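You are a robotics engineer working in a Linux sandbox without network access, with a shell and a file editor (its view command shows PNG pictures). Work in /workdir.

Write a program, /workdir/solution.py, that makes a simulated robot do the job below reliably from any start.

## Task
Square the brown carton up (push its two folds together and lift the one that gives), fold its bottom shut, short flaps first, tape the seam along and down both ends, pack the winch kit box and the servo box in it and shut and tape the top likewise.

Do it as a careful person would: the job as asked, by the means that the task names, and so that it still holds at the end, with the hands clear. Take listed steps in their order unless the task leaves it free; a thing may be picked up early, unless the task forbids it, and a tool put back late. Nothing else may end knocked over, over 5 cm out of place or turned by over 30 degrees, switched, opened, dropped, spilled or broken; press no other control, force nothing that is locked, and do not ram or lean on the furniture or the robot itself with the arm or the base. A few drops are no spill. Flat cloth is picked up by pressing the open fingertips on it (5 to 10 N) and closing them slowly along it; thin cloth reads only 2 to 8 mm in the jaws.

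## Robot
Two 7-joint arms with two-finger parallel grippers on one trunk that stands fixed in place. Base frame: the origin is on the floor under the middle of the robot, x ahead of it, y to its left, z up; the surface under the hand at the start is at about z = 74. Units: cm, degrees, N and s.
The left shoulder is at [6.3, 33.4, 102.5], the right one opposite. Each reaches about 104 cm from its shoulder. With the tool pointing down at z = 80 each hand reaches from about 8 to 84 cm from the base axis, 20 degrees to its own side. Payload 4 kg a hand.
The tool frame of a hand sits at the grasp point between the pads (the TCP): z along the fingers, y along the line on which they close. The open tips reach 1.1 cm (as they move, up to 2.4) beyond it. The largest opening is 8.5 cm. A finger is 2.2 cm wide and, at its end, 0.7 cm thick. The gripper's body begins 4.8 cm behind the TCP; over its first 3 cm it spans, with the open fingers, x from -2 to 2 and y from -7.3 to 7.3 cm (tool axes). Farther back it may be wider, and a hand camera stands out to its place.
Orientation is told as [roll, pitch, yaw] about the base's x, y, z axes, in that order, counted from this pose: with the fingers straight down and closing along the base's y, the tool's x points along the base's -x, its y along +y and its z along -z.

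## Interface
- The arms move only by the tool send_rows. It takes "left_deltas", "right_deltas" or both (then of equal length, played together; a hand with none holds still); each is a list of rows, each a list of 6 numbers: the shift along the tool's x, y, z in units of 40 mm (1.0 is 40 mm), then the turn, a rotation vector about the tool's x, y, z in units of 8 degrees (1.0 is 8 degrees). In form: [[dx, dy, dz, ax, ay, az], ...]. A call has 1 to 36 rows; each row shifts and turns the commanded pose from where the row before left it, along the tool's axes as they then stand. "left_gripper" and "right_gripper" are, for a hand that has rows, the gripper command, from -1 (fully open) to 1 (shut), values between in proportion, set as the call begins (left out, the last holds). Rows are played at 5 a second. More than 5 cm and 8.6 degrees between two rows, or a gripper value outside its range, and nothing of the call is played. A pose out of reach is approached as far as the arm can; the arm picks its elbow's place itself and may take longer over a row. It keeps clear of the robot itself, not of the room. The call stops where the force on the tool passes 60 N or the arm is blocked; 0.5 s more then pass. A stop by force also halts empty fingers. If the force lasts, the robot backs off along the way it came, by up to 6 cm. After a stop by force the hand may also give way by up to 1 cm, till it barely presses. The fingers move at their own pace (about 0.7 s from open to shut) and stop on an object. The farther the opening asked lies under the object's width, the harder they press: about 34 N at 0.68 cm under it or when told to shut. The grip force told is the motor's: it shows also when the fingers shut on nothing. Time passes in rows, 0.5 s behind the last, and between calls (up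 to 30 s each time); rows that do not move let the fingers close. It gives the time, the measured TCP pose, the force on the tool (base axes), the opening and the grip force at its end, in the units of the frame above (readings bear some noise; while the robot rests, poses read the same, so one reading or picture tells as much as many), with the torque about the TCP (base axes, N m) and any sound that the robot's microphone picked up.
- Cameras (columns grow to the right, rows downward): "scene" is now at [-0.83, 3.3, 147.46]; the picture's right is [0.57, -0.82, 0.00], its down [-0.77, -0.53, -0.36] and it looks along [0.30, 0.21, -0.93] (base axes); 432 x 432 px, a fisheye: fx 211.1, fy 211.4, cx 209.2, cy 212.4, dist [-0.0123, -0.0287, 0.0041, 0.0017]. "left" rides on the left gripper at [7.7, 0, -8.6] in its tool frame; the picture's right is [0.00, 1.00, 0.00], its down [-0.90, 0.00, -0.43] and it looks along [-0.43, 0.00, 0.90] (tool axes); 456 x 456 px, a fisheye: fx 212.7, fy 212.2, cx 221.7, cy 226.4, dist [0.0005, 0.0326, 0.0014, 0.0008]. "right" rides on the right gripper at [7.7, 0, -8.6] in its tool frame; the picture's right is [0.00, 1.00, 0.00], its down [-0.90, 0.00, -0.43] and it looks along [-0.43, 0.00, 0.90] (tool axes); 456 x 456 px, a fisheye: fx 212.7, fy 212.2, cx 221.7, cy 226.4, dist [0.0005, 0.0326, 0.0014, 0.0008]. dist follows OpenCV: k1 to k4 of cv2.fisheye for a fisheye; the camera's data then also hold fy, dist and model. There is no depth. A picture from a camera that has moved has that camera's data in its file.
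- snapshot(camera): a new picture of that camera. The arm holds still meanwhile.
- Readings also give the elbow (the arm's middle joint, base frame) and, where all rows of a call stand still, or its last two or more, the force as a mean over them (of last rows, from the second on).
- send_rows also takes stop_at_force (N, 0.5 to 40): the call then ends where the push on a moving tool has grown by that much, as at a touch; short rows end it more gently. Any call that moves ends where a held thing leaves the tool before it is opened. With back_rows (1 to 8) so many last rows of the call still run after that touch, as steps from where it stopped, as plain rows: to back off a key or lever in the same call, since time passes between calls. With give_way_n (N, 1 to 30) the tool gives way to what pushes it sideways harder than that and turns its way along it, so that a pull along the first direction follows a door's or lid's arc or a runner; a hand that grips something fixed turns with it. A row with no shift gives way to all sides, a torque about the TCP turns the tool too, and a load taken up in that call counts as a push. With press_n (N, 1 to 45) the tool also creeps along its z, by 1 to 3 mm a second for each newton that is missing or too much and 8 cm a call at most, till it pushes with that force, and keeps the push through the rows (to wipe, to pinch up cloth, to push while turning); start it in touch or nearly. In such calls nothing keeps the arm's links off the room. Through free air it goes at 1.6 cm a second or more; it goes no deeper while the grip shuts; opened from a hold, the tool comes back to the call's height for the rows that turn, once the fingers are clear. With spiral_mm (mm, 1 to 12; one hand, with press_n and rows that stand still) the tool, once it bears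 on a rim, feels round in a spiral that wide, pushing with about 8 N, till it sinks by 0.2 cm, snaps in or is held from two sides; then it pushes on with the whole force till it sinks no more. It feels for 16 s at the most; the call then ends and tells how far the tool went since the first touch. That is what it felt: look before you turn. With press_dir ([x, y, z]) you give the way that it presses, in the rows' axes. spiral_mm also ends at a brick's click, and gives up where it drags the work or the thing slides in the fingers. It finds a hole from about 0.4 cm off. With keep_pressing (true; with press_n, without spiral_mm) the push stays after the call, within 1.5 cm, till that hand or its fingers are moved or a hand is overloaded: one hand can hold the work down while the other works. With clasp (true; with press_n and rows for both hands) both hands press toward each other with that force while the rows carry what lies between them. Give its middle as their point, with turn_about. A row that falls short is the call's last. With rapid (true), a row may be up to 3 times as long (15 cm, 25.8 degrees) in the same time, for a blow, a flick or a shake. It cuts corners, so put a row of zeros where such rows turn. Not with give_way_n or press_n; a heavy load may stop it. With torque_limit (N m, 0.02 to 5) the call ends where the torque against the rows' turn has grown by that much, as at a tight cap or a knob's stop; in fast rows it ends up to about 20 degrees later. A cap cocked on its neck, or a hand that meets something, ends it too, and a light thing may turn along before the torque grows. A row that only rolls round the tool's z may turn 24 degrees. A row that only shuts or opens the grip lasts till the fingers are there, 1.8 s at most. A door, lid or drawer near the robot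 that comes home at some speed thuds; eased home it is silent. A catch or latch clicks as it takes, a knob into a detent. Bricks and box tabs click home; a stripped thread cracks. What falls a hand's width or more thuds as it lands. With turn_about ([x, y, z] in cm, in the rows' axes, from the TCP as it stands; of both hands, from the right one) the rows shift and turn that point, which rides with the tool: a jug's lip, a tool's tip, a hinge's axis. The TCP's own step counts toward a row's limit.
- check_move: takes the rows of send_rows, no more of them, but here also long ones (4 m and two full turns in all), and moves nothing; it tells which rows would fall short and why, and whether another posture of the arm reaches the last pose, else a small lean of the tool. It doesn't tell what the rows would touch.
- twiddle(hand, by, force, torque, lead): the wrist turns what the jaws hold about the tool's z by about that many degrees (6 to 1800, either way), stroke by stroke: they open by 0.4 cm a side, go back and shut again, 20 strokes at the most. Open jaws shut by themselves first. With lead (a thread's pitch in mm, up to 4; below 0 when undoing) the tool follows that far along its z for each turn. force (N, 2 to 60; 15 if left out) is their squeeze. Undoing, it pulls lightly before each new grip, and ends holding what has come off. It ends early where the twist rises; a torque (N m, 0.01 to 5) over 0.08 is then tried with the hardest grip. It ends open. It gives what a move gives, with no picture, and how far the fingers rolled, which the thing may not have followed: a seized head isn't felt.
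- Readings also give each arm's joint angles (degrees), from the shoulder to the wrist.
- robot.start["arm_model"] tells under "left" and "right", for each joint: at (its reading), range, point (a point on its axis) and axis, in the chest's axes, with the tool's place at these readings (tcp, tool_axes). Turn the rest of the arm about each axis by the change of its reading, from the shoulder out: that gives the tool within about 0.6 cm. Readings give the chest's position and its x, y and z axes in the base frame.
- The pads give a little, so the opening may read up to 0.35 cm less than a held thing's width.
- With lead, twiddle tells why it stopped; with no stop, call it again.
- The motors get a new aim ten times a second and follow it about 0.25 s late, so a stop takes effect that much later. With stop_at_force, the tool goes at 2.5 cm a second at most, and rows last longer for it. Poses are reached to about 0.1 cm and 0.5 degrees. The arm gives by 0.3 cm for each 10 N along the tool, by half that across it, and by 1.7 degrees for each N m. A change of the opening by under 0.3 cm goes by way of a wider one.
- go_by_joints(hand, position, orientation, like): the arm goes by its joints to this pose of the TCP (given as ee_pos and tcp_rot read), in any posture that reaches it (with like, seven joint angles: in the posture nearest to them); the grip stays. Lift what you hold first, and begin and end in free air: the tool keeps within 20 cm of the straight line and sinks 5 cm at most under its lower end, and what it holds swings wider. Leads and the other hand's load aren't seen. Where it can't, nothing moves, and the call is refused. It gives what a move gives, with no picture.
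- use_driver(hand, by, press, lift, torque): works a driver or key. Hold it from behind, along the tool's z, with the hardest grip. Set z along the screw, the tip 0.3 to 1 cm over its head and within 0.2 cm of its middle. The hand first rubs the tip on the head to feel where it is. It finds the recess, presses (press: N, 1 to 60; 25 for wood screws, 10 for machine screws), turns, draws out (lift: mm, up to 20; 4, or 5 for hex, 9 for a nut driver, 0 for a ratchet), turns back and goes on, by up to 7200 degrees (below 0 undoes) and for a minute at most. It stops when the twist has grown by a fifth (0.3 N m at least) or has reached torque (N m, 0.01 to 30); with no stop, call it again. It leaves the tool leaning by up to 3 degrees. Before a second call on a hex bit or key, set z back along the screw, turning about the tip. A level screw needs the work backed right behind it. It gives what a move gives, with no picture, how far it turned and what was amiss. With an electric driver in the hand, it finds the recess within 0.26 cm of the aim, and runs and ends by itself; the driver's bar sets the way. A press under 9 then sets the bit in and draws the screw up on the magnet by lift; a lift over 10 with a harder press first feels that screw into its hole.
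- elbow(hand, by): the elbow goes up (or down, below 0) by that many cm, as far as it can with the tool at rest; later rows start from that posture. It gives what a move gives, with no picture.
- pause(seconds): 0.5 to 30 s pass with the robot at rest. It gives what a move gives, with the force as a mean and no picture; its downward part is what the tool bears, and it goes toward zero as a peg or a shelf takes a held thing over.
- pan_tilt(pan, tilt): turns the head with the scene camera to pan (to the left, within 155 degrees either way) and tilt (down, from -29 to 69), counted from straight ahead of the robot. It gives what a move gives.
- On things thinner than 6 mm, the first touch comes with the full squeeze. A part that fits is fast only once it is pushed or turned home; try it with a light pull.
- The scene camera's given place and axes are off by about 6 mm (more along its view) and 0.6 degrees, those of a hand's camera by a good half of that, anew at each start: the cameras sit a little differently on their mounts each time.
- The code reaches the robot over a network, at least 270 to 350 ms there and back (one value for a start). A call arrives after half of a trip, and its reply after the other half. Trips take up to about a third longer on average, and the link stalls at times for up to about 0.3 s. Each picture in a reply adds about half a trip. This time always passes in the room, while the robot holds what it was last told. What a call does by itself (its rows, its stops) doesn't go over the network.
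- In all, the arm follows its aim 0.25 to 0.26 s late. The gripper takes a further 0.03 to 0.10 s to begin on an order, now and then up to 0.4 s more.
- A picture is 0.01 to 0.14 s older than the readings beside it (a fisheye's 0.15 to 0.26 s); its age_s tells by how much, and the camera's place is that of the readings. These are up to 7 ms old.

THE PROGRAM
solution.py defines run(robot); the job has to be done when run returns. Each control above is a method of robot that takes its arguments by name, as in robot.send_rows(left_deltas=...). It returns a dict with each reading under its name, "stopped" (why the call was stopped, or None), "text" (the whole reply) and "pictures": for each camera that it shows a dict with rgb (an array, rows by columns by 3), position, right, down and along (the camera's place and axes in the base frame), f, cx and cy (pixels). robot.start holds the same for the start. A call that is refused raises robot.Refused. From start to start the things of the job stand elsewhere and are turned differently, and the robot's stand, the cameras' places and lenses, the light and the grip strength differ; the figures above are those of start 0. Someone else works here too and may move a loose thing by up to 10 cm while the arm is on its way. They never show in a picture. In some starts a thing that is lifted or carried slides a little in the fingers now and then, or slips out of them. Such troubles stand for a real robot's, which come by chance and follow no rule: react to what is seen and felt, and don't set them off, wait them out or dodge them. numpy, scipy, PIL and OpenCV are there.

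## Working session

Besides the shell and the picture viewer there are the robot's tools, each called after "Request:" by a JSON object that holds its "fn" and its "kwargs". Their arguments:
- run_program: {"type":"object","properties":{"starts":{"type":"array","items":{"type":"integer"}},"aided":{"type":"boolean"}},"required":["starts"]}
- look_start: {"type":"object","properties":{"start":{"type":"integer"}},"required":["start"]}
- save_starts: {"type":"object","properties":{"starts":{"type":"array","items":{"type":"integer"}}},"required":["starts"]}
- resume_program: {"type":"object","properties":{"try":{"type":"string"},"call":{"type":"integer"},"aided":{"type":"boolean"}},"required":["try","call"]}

Start 0 reads:
time_s: 0.0
left_ee_pos: [49.23, 37.06, 98.63]
left_tcp_rot: [0.0, 0.0, 0.0]
left_wrist_force: [0.4, 0.5, 0.7]
left_ft_torque: [0.0, 0.01, 0.0]
left_finger_gap: 8.52
left_grip_force: 0.1
left_joint angles: [39.8, 33.7, 72.9, 94.7, -33.0, 76.7, -141.5]
left_elbow: [25.14, 18.36, 137.07]
right_ee_pos: [44.78, -10.44, 107.37]
right_tcp_rot: [0.0, 0.0, 0.0]
right_wrist_force: [-0.2, -0.3, -1.0]
right_ft_torque: [0.05, 0.0, -0.01]
right_finger_gap: 8.51
right_grip_force: 0.0
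right_joint angles: [12.2, 21.2, -26.9, 77.5, 9.5, 83.5, 141.5]
right_elbow: [20.78, -30.3, 141.59]
chest position: [-0.01, -0.0, 102.48]
chest axes: [[1.0, 0.0, 0.0], [0.0, 1.0, 0.0], [0.0, 0.0, 1.0]]
head pan, tilt: [34.7, 68.8]
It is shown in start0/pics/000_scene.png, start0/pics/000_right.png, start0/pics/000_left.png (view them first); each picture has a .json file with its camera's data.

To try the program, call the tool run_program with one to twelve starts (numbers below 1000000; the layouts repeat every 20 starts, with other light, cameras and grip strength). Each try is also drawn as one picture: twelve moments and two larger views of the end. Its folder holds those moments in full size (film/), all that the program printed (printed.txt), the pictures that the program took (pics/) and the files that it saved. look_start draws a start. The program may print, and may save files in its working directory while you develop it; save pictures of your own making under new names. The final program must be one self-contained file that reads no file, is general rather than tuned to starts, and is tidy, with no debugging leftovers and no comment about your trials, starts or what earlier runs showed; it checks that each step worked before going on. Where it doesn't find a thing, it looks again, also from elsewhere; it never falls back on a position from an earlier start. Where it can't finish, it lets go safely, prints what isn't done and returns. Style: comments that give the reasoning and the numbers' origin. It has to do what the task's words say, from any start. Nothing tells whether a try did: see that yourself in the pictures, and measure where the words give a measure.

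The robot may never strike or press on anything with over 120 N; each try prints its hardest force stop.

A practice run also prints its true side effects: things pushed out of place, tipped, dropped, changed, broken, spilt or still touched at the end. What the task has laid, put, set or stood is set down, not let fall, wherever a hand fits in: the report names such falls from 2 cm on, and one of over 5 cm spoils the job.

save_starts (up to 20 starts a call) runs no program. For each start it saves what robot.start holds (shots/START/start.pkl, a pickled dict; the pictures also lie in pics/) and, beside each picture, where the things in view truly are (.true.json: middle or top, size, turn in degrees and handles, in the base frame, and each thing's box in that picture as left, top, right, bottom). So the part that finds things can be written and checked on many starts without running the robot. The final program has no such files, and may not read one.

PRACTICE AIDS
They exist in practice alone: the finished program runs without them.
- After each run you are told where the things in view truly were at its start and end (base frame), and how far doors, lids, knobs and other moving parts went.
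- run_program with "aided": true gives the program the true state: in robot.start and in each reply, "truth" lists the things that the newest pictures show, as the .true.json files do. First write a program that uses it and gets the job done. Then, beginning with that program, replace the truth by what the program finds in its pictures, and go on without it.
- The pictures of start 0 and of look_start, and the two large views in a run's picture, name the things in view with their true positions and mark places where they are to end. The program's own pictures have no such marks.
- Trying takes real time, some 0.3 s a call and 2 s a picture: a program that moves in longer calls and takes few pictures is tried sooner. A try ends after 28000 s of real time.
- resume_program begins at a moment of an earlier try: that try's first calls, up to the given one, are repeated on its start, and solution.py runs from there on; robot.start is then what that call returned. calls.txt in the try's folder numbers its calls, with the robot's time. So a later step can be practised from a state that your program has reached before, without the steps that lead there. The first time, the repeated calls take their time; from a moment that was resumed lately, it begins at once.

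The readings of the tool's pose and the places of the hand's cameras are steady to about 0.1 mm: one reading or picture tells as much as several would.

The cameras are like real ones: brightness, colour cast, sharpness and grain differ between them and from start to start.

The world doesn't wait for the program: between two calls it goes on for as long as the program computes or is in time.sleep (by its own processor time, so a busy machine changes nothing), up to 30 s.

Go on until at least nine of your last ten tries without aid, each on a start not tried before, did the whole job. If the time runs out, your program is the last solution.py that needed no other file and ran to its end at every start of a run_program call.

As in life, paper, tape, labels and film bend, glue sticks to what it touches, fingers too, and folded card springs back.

```bash
cd /workdir; ls -laR . | head -50; nproc; free -g; python3 -V
```

```text
.:
total 16
drwxr-xr-x  4 agent agent 4096 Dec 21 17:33 .
drwxr-xr-x 22 root  root  4096 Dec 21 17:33 ..
drwxr-xr-x  2 agent agent 4096 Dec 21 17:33 pics
drwxr-xr-x  3 agent agent 4096 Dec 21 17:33 start0

./pics:
total 8
drwxr-xr-x 2 agent agent 4096 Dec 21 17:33 .
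drwxr-xr-x 4 agent agent 4096 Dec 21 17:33 ..

./start0:
total 12
drwxr-xr-x 3 agent agent 4096 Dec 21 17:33 .
drwxr-xr-x 4 agent agent 4096 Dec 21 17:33 ..
drwxr-xr-x 2 agent agent 4096 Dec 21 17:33 pics

./start0/pics:
total 804
drwxr-xr-x 2 agent agent   4096 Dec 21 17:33 .
drwxr-xr-x 3 agent agent   4096 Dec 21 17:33 ..
-rw-r--r-- 1 agent agent    267 Jan  1  1970 000_left.json
-rw-r--r-- 1 agent agent 262669 Jan  1  1970 000_left.png
-rw-r--r-- 1 agent agent    271 Jan  1  1970 000_right.json
-rw-r--r-- 1 agent agent 271485 Jan  1  1970 000_right.png
-rw-r--r-- 1 agent agent    268 Jan  1  1970 000_scene.json
-rw-r--r-- 1 agent agent 258709 Jan  1  1970 000_scene.png
2
               total        used        free      shared  buff/cache   available
Mem:               3           0           3           0           0           3
Swap:              0           0           0
Python 3.13.15
```

View /workdir/start0/pics/000_scene.png

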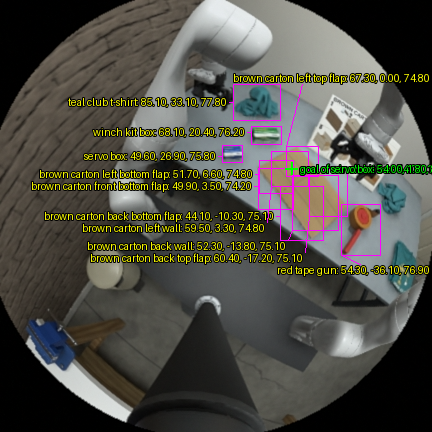

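View /workdir/start0/pics/000_right.png

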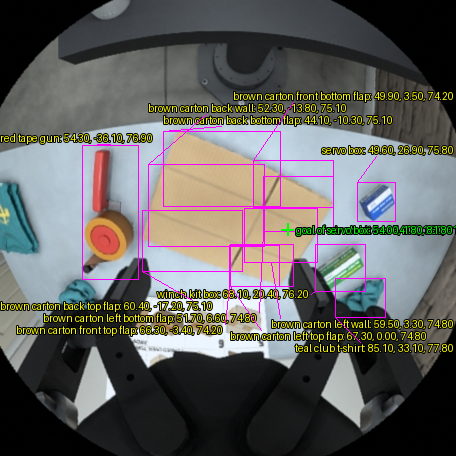

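View /workdir/start0/pics/000_left.png

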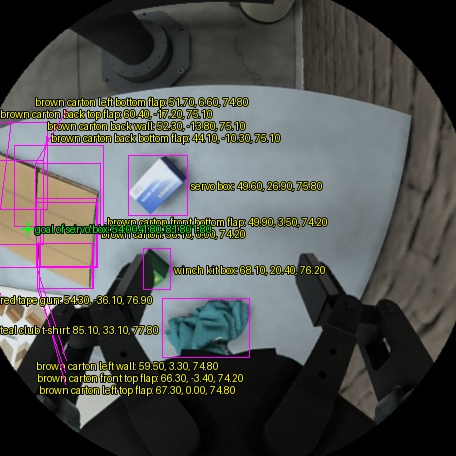

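Request:
{"fn": "save_starts", "kwargs": {"starts": [0,1,2,3,4,5,6,7,8,9,10,11,12,13,14,15,16,17,18,19]}}

```text
shots/0: start.pkl, pics/000_scene.true.json, pics/000_right.true.json, pics/000_left.true.json
shots/1: start.pkl, pics/000_scene.true.json, pics/000_right.true.json, pics/000_left.true.json
shots/2: start.pkl, pics/000_scene.true.json, pics/000_right.true.json, pics/000_left.true.json
shots/3: start.pkl, pics/000_scene.true.json, pics/000_right.true.json, pics/000_left.true.json
shots/4: start.pkl, pics/000_scene.true.json, pics/000_right.true.json, pics/000_left.true.json
shots/5: start.pkl, pics/000_scene.true.json, pics/000_right.true.json, pics/000_left.true.json
shots/6: start.pkl, pics/000_scene.true.json, pics/000_right.true.json, pics/000_left.true.json
shots/7: start.pkl, pics/000_scene.true.json, pics/000_right.true.json, pics/000_left.true.json
shots/8: start.pkl, pics/000_scene.true.json, pics/000_right.true.json, pics/000_left.true.json
shots/9: start.pkl, pics/000_scene.true.json, pics/000_right.true.json, pics/000_left.true.json
shots/10: start.pkl, pics/000_scene.true.json, pics/000_right.true.json, pics/000_left.true.json
shots/11: start.pkl, pics/000_scene.true.json, pics/000_right.true.json, pics/000_left.true.json
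shots/12: start.pkl, pics/000_scene.true.json, pics/000_right.true.json, pics/000_left.true.json
shots/13: start.pkl, pics/000_scene.true.json, pics/000_right.true.json, pics/000_left.true.json
shots/14: start.pkl, pics/000_scene.true.json, pics/000_right.true.json, pics/000_left.true.json
shots/15: start.pkl, pics/000_scene.true.json, pics/000_right.true.json, pics/000_left.true.json
shots/16: start.pkl, pics/000_scene.true.json, pics/000_right.true.json, pics/000_left.true.json
shots/17: start.pkl, pics/000_scene.true.json, pics/000_right.true.json, pics/000_left.true.json
shots/18: start.pkl, pics/000_scene.true.json, pics/000_right.true.json, pics/000_left.true.json
shots/19: start.pkl, pics/000_scene.true.json, pics/000_right.true.json, pics/000_left.true.json
```

```bash
cd /workdir; cat start0/pics/*.json; ls -R shots | head -40; pip list 2>/dev/null
```

```text
{"position": [41.55, 37.01, 107.26], "right": [0.0007, 1.0, 0.0002], "down": [0.902, -0.0008, 0.4317], "along": [0.4317, -0.0001, -0.902], "f": 212.7, "cx": 221.7, "cy": 226.4, "fy": 212.2, "dist": [0.0005, 0.0326, 0.0014, 0.0008], "model": "fisheye", "age_s": 0.211}{"position": [37.04, -10.47, 116.03], "right": [0.0004, 1.0, -0.0001], "down": [0.9023, -0.0004, 0.4311], "along": [0.4311, -0.0003, -0.9023], "f": 212.7, "cx": 221.7, "cy": 226.4, "fy": 212.2, "dist": [0.0005, 0.0326, 0.0014, 0.0008], "model": "fisheye", "age_s": 0.226}{"position": [-0.83, 3.3, 147.46], "right": [0.5691, -0.8223, 0.0], "down": [-0.7664, -0.5304, -0.3624], "along": [0.298, 0.2062, -0.932], "f": 211.1, "cx": 209.2, "cy": 212.4, "fy": 211.4, "dist": [-0.0123, -0.0287, 0.0041, 0.0017], "model": "fisheye", "age_s": 0.23}shots:
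0
1
10
11
12
13
14
15
16
17
18
19
2
3
4
5
6
7
8
9

shots/0:
pics
start.pkl

shots/0/pics:
000_left.json
000_left.png
000_left.true.json
000_right.json
000_right.png
000_right.true.json
000_scene.json
000_scene.png
000_scene.true.json

shots/1:
pics
start.pkl
```

```bash
cd /workdir; cat shots/0/pics/000_right.true.json; echo; cat shots/0/pics/000_scene.true.json; echo; python3 -c "
import pickle
d=pickle.load(open('shots/0/start.pkl','rb'))
for k,v in d.items():
    if k=='pictures':
        for c,p in v.items(): print(c,{a:(b if a!='rgb' else b.shape) for a,b in p.items()})
    else: print(k,':',v)
"; python3 -c "
import numpy, scipy, cv2, PIL; print(numpy.__version__, scipy.__version__, cv2.__version__, PIL.__version__)
import importlib
for m in ['matplotlib','mujoco','skimage','sklearn','torch']:
    try: importlib.import_module(m); print(m,'ok')
    except Exception as e: print(m,'no')
"
```

```text
{"time_s": 0.0, "things": [{"name": "brown carton", "centre": [58.1, 0.0, 74.2], "size": [22.0, 10.1, 0.4], "yaw": -113.0, "tilt": 0, "foot_top_z": [74.0, 74.3]}, {"name": "winch kit box", "centre": [68.1, 20.4, 76.2], "size": [12.0, 5.5, 4.4], "yaw": -49.0, "tilt": 0, "foot_top_z": [74.0, 78.4], "box": [315, 244, 365, 291]}, {"name": "brown carton inside", "top": [54.0, 1.8, 81.8], "size": [20.8, 13.8], "yaw": -113.0}, {"name": "servo box", "centre": [49.6, 26.9, 75.8], "size": [7.5, 5.0, 3.6], "yaw": -49.0, "tilt": 0, "foot_top_z": [74.0, 77.6], "box": [357, 182, 395, 221]}, {"name": "brown carton back bottom flap", "centre": [44.1, -10.3, 75.1], "handles": [[39.9, -12.4, 75.1]], "moves": "turns", "axis": [-0.39, -0.92, 0.0], "pivot": [47.6, -11.8, 75.1], "now": 0.0, "shut_open": [90.0, 0.0], "box": [163, 131, 280, 206]}, {"name": "brown carton back wall", "centre": [52.3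, -13.8, 75.1], "moves": "turns", "axis": [-0.92, 0.39, 0.0], "pivot": [48.0, -23.9, 74.9], "now": 178.0, "shut_open": [90.0, 0.0], "box": [148, 164, 264, 246]}, {"name": "brown carton front bottom flap", "centre": [49.9, 3.5, 74.2], "handles": [[48.6, 8.0, 74.2]], "moves": "turns", "axis": [0.39, 0.92, 0.0], "pivot": [53.4, 2.0, 74.2], "now": 0.0, "shut_open": [90.0, 0.0], "box": [253, 160, 333, 207]}, {"name": "brown carton back top flap", "centre": [60.4, -17.2, 75.1], "handles": [[63.2, -18.4, 75.1]], "moves": "turns", "axis": [0.39, 0.92, 0.0], "pivot": [56.9, -15.7, 75.1], "now": 0.0, "shut_open": [90.0, 0.0], "box": [142, 210, 242, 271]}, {"name": "brown carton left bottom flap", "centre": [51.7, 6.6, 74.8], "handles": [[48.0, 5.6, 74.9]], "moves": "turns", "axis": [-0.39, -0.92, 0.03], "pivot": [55.2, 5.1, 74.8], "now": 0.0, "shut_open": [90.0, 0.0], "box": [263, 176, 333, 231]}, {"name": "brown carton left wall", "centre": [59.5, 3.3, 74.8], "moves": "turns", "axis": [-0.92, 0.39, 0.0], "pivot": [56.5, -3.6, 74.9], "now": 2.0, "shut_open": [90.0, 0.0], "box": [244, 208, 317, 262]}, {"name": "brown carton front top flap", "centre": [66.3, -3.4, 74.2], "handles": [[69.0, -4.6, 74.2]], "moves": "turns", "axis": [-0.39, -0.92, 0.0], "pivot": [62.8, -1.9, 74.2], "now": 0.0, "shut_open": [90.0, 0.0], "box": [229, 245, 279, 286]}, {"name": "brown carton left top flap", "centre": [67.3, 0.0, 74.8], "handles": [[70.0, -1.2, 74.8]], "moves": "turns", "axis": [0.39, 0.92, -0.03], "pivot": [63.8, 1.5, 74.8], "now": 0.0, "shut_open": [90.0, 0.0], "box": [230, 244, 293, 286]}, {"name": "teal club t-shirt", "centre": [85.1, 33.1, 77.8], "corners": [[74.9, 40.2, 74.7], [87.3, 22.1, 75.1], [95.0, 25.9, 74.9], [82.7, 42.8, 74.7]], "top_z": 87.7, "box": [335, 278, 385, 317]}, {"name":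 "red tape gun", "centre": [54.3, -36.1, 76.9], "size": [30.7, 12.5, 5.8], "yaw": -14.0, "tilt": 0, "foot_top_z": [74.0, 79.8], "handles": [[44.8, -35.5, 76.9]], "box": [82, 145, 138, 279]}]}
{"time_s": 0.0, "things": [{"name": "brown carton", "centre": [58.1, 0.0, 74.2], "size": [22.0, 10.1, 0.4], "yaw": -113.0, "tilt": 0, "foot_top_z": [74.0, 74.3]}, {"name": "winch kit box", "centre": [68.1, 20.4, 76.2], "size": [12.0, 5.5, 4.4], "yaw": -49.0, "tilt": 0, "foot_top_z": [74.0, 78.4], "box": [251, 126, 281, 144]}, {"name": "brown carton inside", "top": [54.0, 1.8, 81.8], "size": [20.8, 13.8], "yaw": -113.0}, {"name": "servo box", "centre": [49.6, 26.9, 75.8], "size": [7.5, 5.0, 3.6], "yaw": -49.0, "tilt": 0, "foot_top_z": [74.0, 77.6], "box": [222, 145, 242, 162]}, {"name": "brown carton back bottom flap", "centre": [44.1, -10.3, 75.1], "handles": [[39.9, -12.4, 75.1]], "moves": "turns", "axis": [-0.39, -0.92, 0.0], "pivot": [47.6, -11.8, 75.1], "now": 0.0, "shut_open": [90.0, 0.0], "box": [280, 186, 323, 240]}, {"name": "brown carton back wall", "centre": [52.3, -13.8, 75.1], "moves": "turns", "axis": [-0.92, 0.39, 0.0], "pivot": [48.0, -23.9, 74.9], "now": 178.0, "shut_open": [90.0, 0.0], "box": [292, 175, 338, 230]}, {"name": "brown carton front bottom flap", "centre": [49.9, 3.5, 74.2], "handles": [[48.6, 8.0, 74.2]], "moves": "turns", "axis": [0.39, 0.92, 0.0], "pivot": [53.4, 2.0, 74.2], "now": 0.0, "shut_open": [90.0, 0.0], "box": [258, 168, 293, 209]}, {"name": "brown carton back top flap", "centre": [60.4, -17.2, 75.1], "handles": [[63.2, -18.4, 75.1]], "moves": "turns", "axis": [0.39, 0.92, 0.0], "pivot": [56.9, -15.7, 75.1], "now": 0.0, "shut_open": [90.0, 0.0], "box": [309, 169, 347, 216]}, {"name": "brown carton left bottom flap", "centre": [51.7, 6.6, 74.8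], "handles": [[48.0, 5.6, 74.9]], "moves": "turns", "axis": [-0.39, -0.92, 0.03], "pivot": [55.2, 5.1, 74.8], "now": 0.0, "shut_open": [90.0, 0.0], "box": [259, 160, 293, 193]}, {"name": "brown carton left wall", "centre": [59.5, 3.3, 74.8], "moves": "turns", "axis": [-0.92, 0.39, 0.0], "pivot": [56.5, -3.6, 74.9], "now": 2.0, "shut_open": [90.0, 0.0], "box": [271, 151, 308, 186]}, {"name": "brown carton front top flap", "centre": [66.3, -3.4, 74.2], "handles": [[69.0, -4.6, 74.2]], "moves": "turns", "axis": [-0.39, -0.92, 0.0], "pivot": [62.8, -1.9, 74.2], "now": 0.0, "shut_open": [90.0, 0.0]}, {"name": "brown carton left top flap", "centre": [67.3, 0.0, 74.8], "handles": [[70.0, -1.2, 74.8]], "moves": "turns", "axis": [0.39, 0.92, -0.03], "pivot": [63.8, 1.5, 74.8], "now": 0.0, "shut_open": [90.0, 0.0], "box": [286, 146, 318, 176]}, {"name": "teal club t-shirt", "centre": [85.1, 33.1, 77.8], "corners": [[74.9, 40.2, 74.7], [87.3, 22.1, 75.1], [95.0, 25.9, 74.9], [82.7, 42.8, 74.7]], "top_z": 87.7, "box": [233, 84, 280, 120]}, {"name": "red tape gun", "centre": [54.3, -36.1, 76.9], "size": [30.7, 12.5, 5.8], "yaw": -14.0, "tilt": 0, "foot_top_z": [74.0, 79.8], "handles": [[44.8, -35.5, 76.9]], "box": [341, 204, 380, 255]}]}
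stopped : None
text : time_s: 0.0
left_ee_pos: [49.23, 37.06, 98.63]
left_tcp_rot: [0.0, 0.0, 0.0]
left_wrist_force: [0.4, 0.5, 0.7]
left_ft_torque: [0.0, 0.01, 0.0]
left_finger_gap: 8.52
left_grip_force: 0.1
left_joint angles: [39.8, 33.7, 72.9, 94.7, -33.0, 76.7, -141.5]
left_elbow: [25.14, 18.36, 137.07]
right_ee_pos: [44.78, -10.44, 107.37]
right_tcp_rot: [0.0, 0.0, 0.0]
right_wrist_force: [-0.2, -0.3, -1.0]
right_ft_torque: [0.05, 0.0, -0.01]
right_finger_gap: 8.51
right_grip_force: 0.0
right_joint angles: [12.2, 21.2, -26.9, 77.5, 9.5, 83.5, 141.5]
right_elbow: [20.78, -30.3, 141.59]
chest position: [-0.01, -0.0, 102.48]
chest axes: [[1.0, 0.0, 0.0], [0.0, 1.0, 0.0], [0.0, 0.0, 1.0]]
head pan, tilt: [34.7, 68.8]
time_s : 0.0
left_ee_pos : [49.23, 37.06, 98.63]
left_tcp_rot : [0.0, 0.0, 0.0]
left_wrist_force : [0.4, 0.5, 0.7]
left_ft_torque : [0.0, 0.01, 0.0]
left_finger_gap : 8.52
left_grip_force : 0.1
left_joint angles : [39.8, 33.7, 72.9, 94.7, -33.0, 76.7, -141.5]
left_elbow : [25.14, 18.36, 137.07]
right_ee_pos : [44.78, -10.44, 107.37]
right_tcp_rot : [0.0, 0.0, 0.0]
right_wrist_force : [-0.2, -0.3, -1.0]
right_ft_torque : [0.05, 0.0, -0.01]
right_finger_gap : 8.51
right_grip_force : 0.0
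right_joint angles : [12.2, 21.2, -26.9, 77.5, 9.5, 83.5, 141.5]
right_elbow : [20.78, -30.3, 141.59]
chest position : [-0.01, -0.0, 102.48]
chest axes : [[1.0, 0.0, 0.0], [0.0, 1.0, 0.0], [0.0, 0.0, 1.0]]
head pan, tilt : [34.7, 68.8]
scene {'position': array([ -0.83,   3.3 , 147.46]), 'right': array([ 0.5691, -0.8223,  0.    ]), 'down': array([-0.7664, -0.5304, -0.3624]), 'along': array([ 0.298 ,  0.2062, -0.932 ]), 'f': 211.1, 'cx': 209.2, 'cy': 212.4, 'fy': 211.4, 'dist': array([-0.0123, -0.0287,  0.0041,  0.0017]), 'model': 'fisheye', 'age_s': 0.23, 'rgb': (432, 432, 3)}
right {'position': array([ 37.04, -10.47, 116.03]), 'right': array([ 4.e-04,  1.e+00, -1.e-04]), 'down': array([ 9.023e-01, -4.000e-04,  4.311e-01]), 'along': array([ 4.311e-01, -3.000e-04, -9.023e-01]), 'f': 212.7, 'cx': 221.7, 'cy': 226.4, 'fy': 212.2, 'dist': array([0.0005, 0.0326, 0.0014, 0.0008]), 'model': 'fisheye', 'age_s': 0.226, 'rgb': (456, 456, 3)}
left {'position': array([ 41.55,  37.01, 107.26]), 'right': array([7.e-04, 1.e+00, 2.e-04]), 'down': array([ 9.020e-01, -8.000e-04,  4.317e-01]), 'along': array([ 4.317e-01, -1.000e-04, -9.020e-01]), 'f': 212.7, 'cx': 221.7, 'cy': 226.4, 'fy': 212.2, 'dist': array([0.0005, 0.0326, 0.0014, 0.0008]), 'model': 'fisheye', 'age_s': 0.211, 'rgb': (456, 456, 3)}
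arm_model : {'left': {'at': [39.75, 33.69, 72.9, 94.66, -33.02, 76.66, -141.51], 'range': [[-175.0, 175.0], [-126.0, 126.0], [-175.0, 175.0], [2.0, 145.0], [-175.0, 175.0], [-117.0, 117.0], [-175.0, 175.0]], 'point': [[6.0, 33.0, -12.84], [6.34, 33.41, 0.0], [15.72, 26.44, 17.51], [24.96, 18.51, 34.67], [41.12, 30.66, 29.54], [49.2, 37.06, 27.1], [49.22, 37.05, 10.35]], 'axis': [[0.0, 0.0, -1.0], [0.6395, 0.7688, 0.0], [0.4264, -0.3547, 0.8321], [-0.4234, 0.7346, 0.5301], [0.762, 0.6053, -0.2301], [-0.622, 0.783, -0.0002], [0.0006, 0.0002, -1.0]], 'slides': [False, False, False, False, False, False, False], 'tcp': [49.23, 37.05, -3.85], 'tool_axes': [[-1.0, 0.0005, -0.0006], [0.0005, 1.0, 0.0002], [0.0006, 0.0002, -1.0]]}, 'right': {'at': [12.16, 21.21, -26.87, 77.53, 9.47, 83.45, 141.46], 'range': [[-175.0, 175.0], [-126.0, 126.0], [-175.0, 175.0], [2.0, 145.0], [-175.0, 175.0], [-117.0, 117.0], [-175.0, 175.0]], 'point': [[6.0, -33.0, -12.84], [6.11, -33.53, 0.0], [13.69, -32.54, 19.61], [20.75, -30.44, 39.33], [36.57, -17.04, 37.06], [44.79, -10.47, 35.85], [44.78, -10.46, 19.11]], 'axis': [[0.0, 0.0, 1.0], [-0.2107, 0.9776, 0.0], [-0.3537, -0.0762, -0.9322], [-0.5998, 0.7832, 0.1636], [-0.7771, -0.6189, 0.1139], [-0.623, 0.7822, 0.0], [-0.0001, -0.0001, 1.0]], 'slides': [False, False, False, False, False, False, False], 'tcp': [44.78, -10.45, 4.9], 'tool_axes': [[-1.0, 0.0001, -0.0001], [0.0001, 1.0, 0.0001], [0.0001, 0.0001, -1.0]]}}
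2.3.5 1.16.1 4.12.0 12.3.0
matplotlib no
mujoco ok
skimage no
sklearn no
torch no
```

```bash
cd /workdir; mkdir -p tmp; python3 -c "
from PIL import Image
for cam in ['right','left','scene']:
    W=Image.new('RGB',(456*5,456*4))
    for i in range(20):
        im=Image.open(f'shots/{i}/pics/000_{cam}.png'); W.paste(im,((i%5)*456,(i//5)*456))
    W.save(f'tmp/all_{cam}.png')
Image.open('shots/0/pics/000_right.png').resize((1368,1368),Image.LANCZOS).save('tmp/a.png')
"
python3 - <<'E'
import json,pickle
for i in range(20):
    th={}
    for c in ['scene','right','left']:
        for t in json.load(open(f'/workdir/shots/{i}/pics/000_{c}.true.json'))['things']:
            th[t['name']]=t
    d=pickle.load(open(f'/workdir/shots/{i}/start.pkl','rb'))
    print(i, d['left_ee_pos'],d['left_tcp_rot'],d['right_ee_pos'],d['right_tcp_rot'],d['head pan, tilt'],d['chest position'])
    for n,t in th.items():
        if 'flap' in n or 'wall' in n: continue
        print('   ',n,t.get('centre',t.get('top')),t.get('size'),t.get('yaw'),t.get('foot_top_z'),t.get('handles',''))
E
```

```text
0 [49.23, 37.06, 98.63] [0.0, 0.0, 0.0] [44.78, -10.44, 107.37] [0.0, 0.0, 0.0] [34.7, 68.8] [-0.01, -0.0, 102.48]
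    brown carton [58.1, 0.0, 74.2] [22.0, 10.1, 0.4] -113.0 [74.0, 74.3] 
    winch kit box [68.1, 20.4, 76.2] [12.0, 5.5, 4.4] -49.0 [74.0, 78.4] 
    brown carton inside [54.0, 1.8, 81.8] [20.8, 13.8] -113.0 None 
    servo box [49.6, 26.9, 75.8] [7.5, 5.0, 3.6] -49.0 [74.0, 77.6] 
    teal club t-shirt [85.1, 33.1, 77.8] None None None 
    red tape gun [54.3, -36.1, 76.9] [30.7, 12.5, 5.8] -14.0 [74.0, 79.8] [[44.8, -35.5, 76.9]]
1 [44.03, 31.91, 104.5] [0.0, -0.1, 0.0] [37.28, -4.88, 105.92] [0.0, 0.0, 0.0] [8.7, 57.2] [-0.01, 0.01, 102.48]
    brown carton [47.6, 2.1, 74.2] [22.0, 10.1, 0.4] -105.0 [74.0, 74.3] 
    winch kit box [38.6, 22.6, 76.2] [12.0, 5.5, 4.4] 123.0 [74.0, 78.4] 
    brown carton inside [43.3, 3.3, 81.8] [20.8, 13.8] -105.0 None 
    servo box [59.7, 21.8, 75.8] [7.5, 5.0, 3.6] 121.0 [74.0, 77.6] 
    teal club t-shirt [80.1, 33.1, 77.8] None None None 
2 [48.12, 25.25, 99.48] [0.0, 0.0, 0.0] [48.16, -25.2, 99.82] [0.0, 0.0, 0.0] [-8.4, 46.2] [0.01, 0.02, 102.48]
    brown carton [49.7, -8.7, 74.2] [22.0, 10.1, 0.4] -98.0 [74.0, 74.3] 
    winch kit box [59.0, 20.4, 76.2] [12.0, 5.5, 4.4] 9.0 [74.0, 78.4] 
    brown carton inside [45.3, -8.1, 81.8] [20.8, 13.8] -98.0 None 
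    servo box [64.3, 9.2, 75.8] [7.5, 5.0, 3.6] -25.0 [74.0, 77.6] 
    red tape gun [53.1, -48.4, 76.9] [30.7, 12.5, 5.8] 10.0 [74.0, 79.8] [[44.2, -51.7, 76.9]]
    teal club t-shirt [85.1, 23.2, 77.8] None None None 
    carton leaflet [88.2, -25.4, 87.3] [42.0, 19.3, 26.5] -91.0 [74.0, 100.5] 
3 [44.27, 12.43, 105.4] [0.0, 0.0, 0.0] [45.26, -30.08, 104.45] [0.0, 0.0, 0.0] [-6.3, 44.3] [0.0, -0.02, 102.49]
    brown carton [50.9, -20.9, 74.2] [22.0, 10.1, 0.4] -94.0 [74.0, 74.3] 
    winch kit box [44.1, 13.5, 76.2] [12.0, 5.5, 4.4] 13.0 [74.0, 78.4] 
    brown carton inside [46.4, -20.5, 81.8] [20.8, 13.8] -94.0 None 
    servo box [63.0, 11.5, 75.8] [7.5, 5.0, 3.6] -165.0 [74.0, 77.6] 
    red tape gun [54.0, -55.6, 76.9] [30.7, 12.5, 5.8] 20.0 [74.0, 79.8] [[45.9, -60.4, 76.9]]
4 [52.8, 12.82, 102.88] [0.0, 0.0, 0.0] [46.73, -27.78, 106.94] [0.0, 0.0, 0.0] [-4.3, 63.0] [0.0, -0.01, 102.48]
    brown carton [39.5, -11.0, 74.2] [22.0, 10.1, 0.4] -90.0 [74.0, 74.3] 
    winch kit box [34.7, 18.0, 76.2] [12.0, 5.5, 4.4] -5.0 [74.0, 78.4] 
    brown carton inside [35.0, -11.0, 81.8] [20.8, 13.8] -90.0 None 
    servo box [46.9, 9.5, 75.8] [7.5, 5.0, 3.6] -21.0 [74.0, 77.6] 
    teal club t-shirt [70.1, 23.2, 77.8] None None None 
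    carton leaflet [67.5, -18.5, 87.3] [42.0, 19.3, 26.5] -90.0 [74.0, 100.5] 
    red tape gun [40.5, -51.5, 76.9] [30.7, 12.5, 5.8] 0.0 [74.0, 79.8] [[31.1, -53.2, 76.9]]
5 [45.68, 29.42, 101.99] [0.0, 0.0, 0.0] [52.99, -12.02, 100.74] [0.0, 0.0, 0.0] [18.4, 56.9] [0.02, 0.0, 102.47]
    brown carton [44.7, 0.0, 74.2] [22.0, 10.1, 0.4] -77.0 [74.0, 74.3] 
    winch kit box [33.9, 19.9, 76.2] [12.0, 5.5, 4.4] 39.0 [74.0, 78.4] 
    brown carton inside [40.3, -1.0, 81.8] [20.8, 13.8] -77.0 None 
    servo box [47.8, 33.0, 75.8] [7.5, 5.0, 3.6] -143.0 [74.0, 77.6] 
    carton leaflet [77.2, -11.8, 87.3] [42.0, 19.3, 26.5] -83.0 [74.0, 100.5] 
    red tape gun [43.3, -35.1, 76.9] [30.7, 12.5, 5.8] 14.0 [74.0, 79.8] [[34.6, -39.1, 76.9]]
    teal club t-shirt [75.1, 33.1, 77.8] None None None 
6 [44.49, 11.62, 105.28] [0.0, 0.0, 0.0] [47.39, -26.6, 105.6] [0.0, -0.1, 0.0] [-28.8, 42.7] [-0.01, 0.01, 102.5]
    winch kit box [40.1, 3.4, 76.2] [12.0, 5.5, 4.4] -172.0 [74.0, 78.4] 
    brown carton inside [47.7, -12.6, 81.8] [20.8, 13.8] -110.0 None 
    servo box [41.7, 13.4, 75.8] [7.5, 5.0, 3.6] 92.0 [74.0, 77.6] 
    red tape gun [47.4, -53.1, 76.9] [30.7, 12.5, 5.8] 0.0 [74.0, 79.8] [[38.0, -54.8, 76.9]]
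    carton leaflet [83.2, -34.8, 87.3] [42.0, 19.3, 26.5] -97.0 [74.0, 100.5] 
7 [49.88, 21.6, 104.28] [0.0, 0.0, 0.0] [49.53, -22.43, 104.74] [0.0, -0.1, 0.0] [24.0, 54.6] [-0.0, -0.0, 102.46]
    brown carton [46.2, -6.5, 74.2] [22.0, 10.1, 0.4] -103.0 [74.0, 74.3] 
    winch kit box [44.0, 14.3, 76.2] [12.0, 5.5, 4.4] 142.0 [74.0, 78.4] 
    brown carton inside [41.8, -5.5, 81.8] [20.8, 13.8] -103.0 None 
    servo box [59.4, 15.9, 75.8] [7.5, 5.0, 3.6] 103.0 [74.0, 77.6] 
    carton leaflet [79.8, -26.2, 87.3] [42.0, 19.3, 26.5] -86.0 [74.0, 100.5] 
    red tape gun [48.9, -51.4, 76.9] [30.7, 12.5, 5.8] 5.0 [74.0, 79.8] [[39.7, -54.0, 76.9]]
    teal club t-shirt [80.1, 23.2, 77.8] None None None 
8 [51.59, 38.3, 106.21] [0.0, -0.1, 0.0] [53.01, -11.9, 97.86] [0.0, 0.0, 0.0] [10.7, 60.5] [0.0, 0.01, 102.48]
    brown carton [49.6, 1.4, 74.2] [22.0, 10.1, 0.4] -94.0 [74.0, 74.3] 
    winch kit box [33.9, 28.1, 76.2] [12.0, 5.5, 4.4] -65.0 [74.0, 78.4] 
    brown carton inside [45.1, 1.7, 81.8] [20.8, 13.8] -94.0 None 
    servo box [55.6, 27.3, 75.8] [7.5, 5.0, 3.6] -74.0 [74.0, 77.6] 
    carton leaflet [78.7, -9.9, 87.3] [42.0, 19.3, 26.5] -107.0 [74.0, 100.5] 
    teal club t-shirt [75.1, 33.2, 77.8] None None None 
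    red tape gun [45.5, -45.9, 76.9] [30.7, 12.5, 5.8] 18.0 [74.0, 79.8] [[37.1, -50.4, 76.9]]
9 [52.27, 24.19, 97.45] [0.0, 0.0, 0.0] [49.25, -22.98, 99.73] [0.0, 0.0, 0.0] [-14.8, 43.7] [0.01, 0.0, 102.49]
    brown carton [49.3, -5.7, 74.2] [22.0, 10.1, 0.4] -89.0 [74.0, 74.3] 
    winch kit box [34.0, 11.0, 76.2] [12.0, 5.5, 4.4] -11.0 [74.0, 78.4] 
    brown carton inside [44.9, -5.7, 81.8] [20.8, 13.8] -89.0 None 
    servo box [42.3, 20.9, 75.8] [7.5, 5.0, 3.6] 145.0 [74.0, 77.6] 
    teal club t-shirt [75.1, 28.2, 77.8] None None None 
    red tape gun [44.6, -47.5, 76.9] [30.7, 12.5, 5.8] 24.0 [74.0, 79.8] [[36.7, -52.8, 76.9]]
    carton leaflet [78.7, -16.4, 87.3] [42.0, 19.3, 26.5] -85.0 [74.0, 100.5] 
10 [52.82, 41.08, 104.97] [0.0, 0.0, 0.0] [45.13, -8.74, 105.08] [0.0, 0.0, 0.0] [12.0, 63.0] [0.01, -0.01, 102.48]
    brown carton [35.5, -1.2, 74.2] [22.0, 10.1, 0.4] -66.0 [74.0, 74.3] 
    winch kit box [38.3, 20.2, 76.2] [12.0, 5.5, 4.4] -20.0 [74.0, 78.4] 
    brown carton inside [31.4, -3.0, 81.8] [20.8, 13.8] -66.0 None 
    servo box [42.9, 33.4, 75.8] [7.5, 5.0, 3.6] -145.0 [74.0, 77.6] 
    carton leaflet [68.3, -6.6, 87.3] [42.0, 19.3, 26.5] -76.0 [74.0, 100.5] 
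    teal club t-shirt [70.1, 33.2, 77.8] None None None 
    red tape gun [43.5, -43.2, 76.9] [30.7, 12.5, 5.8] -4.0 [74.0, 79.8] [[34.1, -44.2, 76.9]]
11 [47.99, 25.48, 99.07] [0.0, 0.0, 0.0] [52.47, -14.15, 102.71] [0.0, 0.0, 0.0] [-3.7, 54.6] [0.0, -0.0, 102.48]
    brown carton [49.5, -6.0, 74.2] [22.0, 10.1, 0.4] -90.0 [74.0, 74.3] 
    winch kit box [44.1, 12.8, 76.2] [12.0, 5.5, 4.4] 60.0 [74.0, 78.4] 
    brown carton inside [45.0, -6.0, 81.8] [20.8, 13.8] -90.0 None 
    servo box [62.6, 25.0, 75.8] [7.5, 5.0, 3.6] 70.0 [74.0, 77.6] 
    carton leaflet [77.5, -13.5, 87.3] [42.0, 19.3, 26.5] -90.0 [74.0, 100.5] 
    teal club t-shirt [80.1, 28.2, 77.8] None None None 
    red tape gun [50.5, -46.4, 76.9] [30.7, 12.5, 5.8] 0.0 [74.0, 79.8] [[41.1, -48.2, 76.9]]
12 [50.95, 18.88, 104.46] [0.0, 0.0, 0.0] [51.14, -18.37, 98.15] [0.0, 0.0, 0.0] [4.3, 68.8] [0.01, -0.01, 102.48]
    brown carton [45.1, -6.7, 74.2] [22.0, 10.1, 0.4] -95.0 [74.0, 74.3] 
    winch kit box [37.9, 28.0, 76.2] [12.0, 5.5, 4.4] 30.0 [74.0, 78.4] 
    brown carton inside [40.6, -6.3, 81.8] [20.8, 13.8] -95.0 None 
    servo box [63.9, 11.1, 75.8] [7.5, 5.0, 3.6] 85.0 [74.0, 77.6] 
    carton leaflet [82.1, -16.5, 87.3] [42.0, 19.3, 26.5] -84.0 [74.0, 100.5] 
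    red tape gun [48.0, -48.9, 76.9] [30.7, 12.5, 5.8] 14.0 [74.0, 79.8] [[39.3, -52.9, 76.9]]
    teal club t-shirt [80.1, 28.1, 77.8] None None None 
13 [50.15, 20.95, 102.51] [0.0, 0.0, 0.0] [44.44, -11.8, 106.45] [0.0, 0.0, 0.0] [-4.4, 53.0] [0.01, -0.01, 102.5]
    winch kit box [52.3, 29.1, 76.2] [12.0, 5.5, 4.4] 7.0 [74.0, 78.4] 
    brown carton inside [50.6, -3.8, 81.8] [20.8, 13.8] -119.0 None 
    servo box [53.9, 15.2, 75.8] [7.5, 5.0, 3.6] 19.0 [74.0, 77.6] 
    teal club t-shirt [80.1, 28.1, 77.8] None None None 
14 [47.42, 26.56, 104.32] [0.1, 0.0, 0.2] [48.22, -25.09, 106.54] [0.0, -0.1, 0.0] [-30.3, 68.8] [0.0, 0.02, 102.48]
    brown carton [43.9, -7.1, 74.2] [22.0, 10.1, 0.4] -89.0 [74.0, 74.3] 
    winch kit box [36.8, 18.1, 76.2] [12.0, 5.5, 4.4] 114.0 [74.0, 78.4] 
    brown carton inside [39.4, -7.2, 81.8] [20.8, 13.8] -89.0 None 
    servo box [49.4, 14.5, 75.8] [7.5, 5.0, 3.6] -34.0 [74.0, 77.6] 
    carton leaflet [70.9, -12.9, 87.3] [42.0, 19.3, 26.5] -84.0 [74.0, 100.5] 
    red tape gun [46.9, -45.5, 76.9] [30.7, 12.5, 5.8] 10.0 [74.0, 79.8] [[38.0, -48.8, 76.9]]
    teal club t-shirt [75.1, 28.2, 77.8] None None None 
15 [37.58, -1.76, 103.56] [0.0, 0.0, 0.0] [51.69, -47.79, 103.2] [0.0, -0.1, 0.1] [-40.5, 63.3] [-0.0, -0.0, 102.49]
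    winch kit box [32.4, -7.8, 76.2] [12.0, 5.5, 4.4] 12.0 [74.0, 78.4] 
    brown carton inside [43.2, -25.2, 81.8] [20.8, 13.8] -81.0 None 
    servo box [48.7, -4.5, 75.8] [7.5, 5.0, 3.6] 142.0 [74.0, 77.6] 
    red tape gun [45.6, -65.6, 76.9] [30.7, 12.5, 5.8] 5.0 [74.0, 79.8] [[36.5, -68.0, 76.9]]
    carton leaflet [73.7, -33.7, 87.3] [42.0, 19.3, 26.5] -87.0 [74.0, 100.5] 
    teal club t-shirt [75.4, -75.6, 77.5] None None None 
16 [52.98, 12.15, 99.09] [0.0, 0.0, 0.1] [52.19, -34.82, 98.98] [0.0, -0.1, 0.0] [-1.2, 61.2] [0.01, -0.0, 102.46]
    brown carton [49.2, -21.7, 74.2] [22.0, 10.1, 0.4] -79.0 [74.0, 74.3] 
    winch kit box [43.6, 2.1, 76.2] [12.0, 5.5, 4.4] -170.0 [74.0, 78.4] 
    brown carton inside [44.8, -22.6, 81.8] [20.8, 13.8] -79.0 None 
    servo box [61.0, 5.8, 75.8] [7.5, 5.0, 3.6] -33.0 [74.0, 77.6] 
    red tape gun [47.3, -55.2, 76.9] [30.7, 12.5, 5.8] -1.0 [74.0, 79.8] [[37.9, -56.6, 76.9]]
    carton leaflet [80.3, -29.5, 87.3] [42.0, 19.3, 26.5] -101.0 [74.0, 100.5] 
    teal club t-shirt [80.1, 13.2, 77.8] None None None 
17 [46.36, 28.36, 103.65] [0.0, 0.0, 0.0] [44.21, -12.63, 107.82] [0.0, 0.0, 0.0] [22.5, 68.8] [0.0, 0.01, 102.49]
    brown carton [47.3, -1.3, 74.2] [22.0, 10.1, 0.4] -87.0 [74.0, 74.3] 
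    winch kit box [42.7, 25.1, 76.2] [12.0, 5.5, 4.4] -82.0 [74.0, 78.4] 
    brown carton inside [42.8, -1.6, 81.8] [20.8, 13.8] -87.0 None 
    servo box [55.1, 17.3, 75.8] [7.5, 5.0, 3.6] 2.0 [74.0, 77.6] 
    carton leaflet [77.7, -10.1, 87.3] [42.0, 19.3, 26.5] -99.0 [74.0, 100.5] 
    teal club t-shirt [80.1, 33.1, 77.8] None None None 
    red tape gun [53.7, -43.4, 76.9] [30.7, 12.5, 5.8] 4.0 [74.0, 79.8] [[44.5, -45.8, 76.9]]
18 [50.16, 20.9, 102.94] [0.0, 0.0, 0.0] [47.17, -27.04, 108.22] [0.0, -0.1, 0.0] [-24.1, 68.8] [0.0, -0.0, 102.49]
    brown carton [38.5, -9.9, 74.2] [22.0, 10.1, 0.4] -95.0 [74.0, 74.3] 
    winch kit box [45.1, 20.6, 76.2] [12.0, 5.5, 4.4] -33.0 [74.0, 78.4] 
    brown carton inside [34.1, -9.5, 81.8] [20.8, 13.8] -95.0 None 
    servo box [42.9, 7.8, 75.8] [7.5, 5.0, 3.6] -40.0 [74.0, 77.6] 
    teal club t-shirt [70.1, 23.2, 77.8] None None None 
    carton leaflet [69.9, -16.6, 87.3] [42.0, 19.3, 26.5] -74.0 [74.0, 100.5] 
    red tape gun [42.9, -56.1, 76.9] [30.7, 12.5, 5.8] 13.0 [74.0, 79.8] [[34.2, -59.9, 76.9]]
19 [48.85, 23.77, 102.25] [0.0, 0.0, 0.1] [49.37, -22.76, 97.45] [0.0, -0.1, 0.0] [-11.1, 52.5] [-0.0, -0.01, 102.47]
    brown carton [53.6, -9.3, 74.2] [22.0, 10.1, 0.4] -101.0 [74.0, 74.3] 
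    winch kit box [56.6, 8.6, 76.2] [12.0, 5.5, 4.4] -167.0 [74.0, 78.4] 
    brown carton inside [49.2, -8.5, 81.8] [20.8, 13.8] -101.0 None 
    servo box [48.2, 18.3, 75.8] [7.5, 5.0, 3.6] -152.0 [74.0, 77.6] 
    red tape gun [57.4, -50.5, 76.9] [30.7, 12.5, 5.8] -1.0 [74.0, 79.8] [[48.0, -52.1, 76.9]]
    carton leaflet [88.7, -24.4, 87.3] [42.0, 19.3, 26.5] -81.0 [74.0, 100.5] 
    teal club t-shirt [85.1, 23.2, 77.8] None None None 
```

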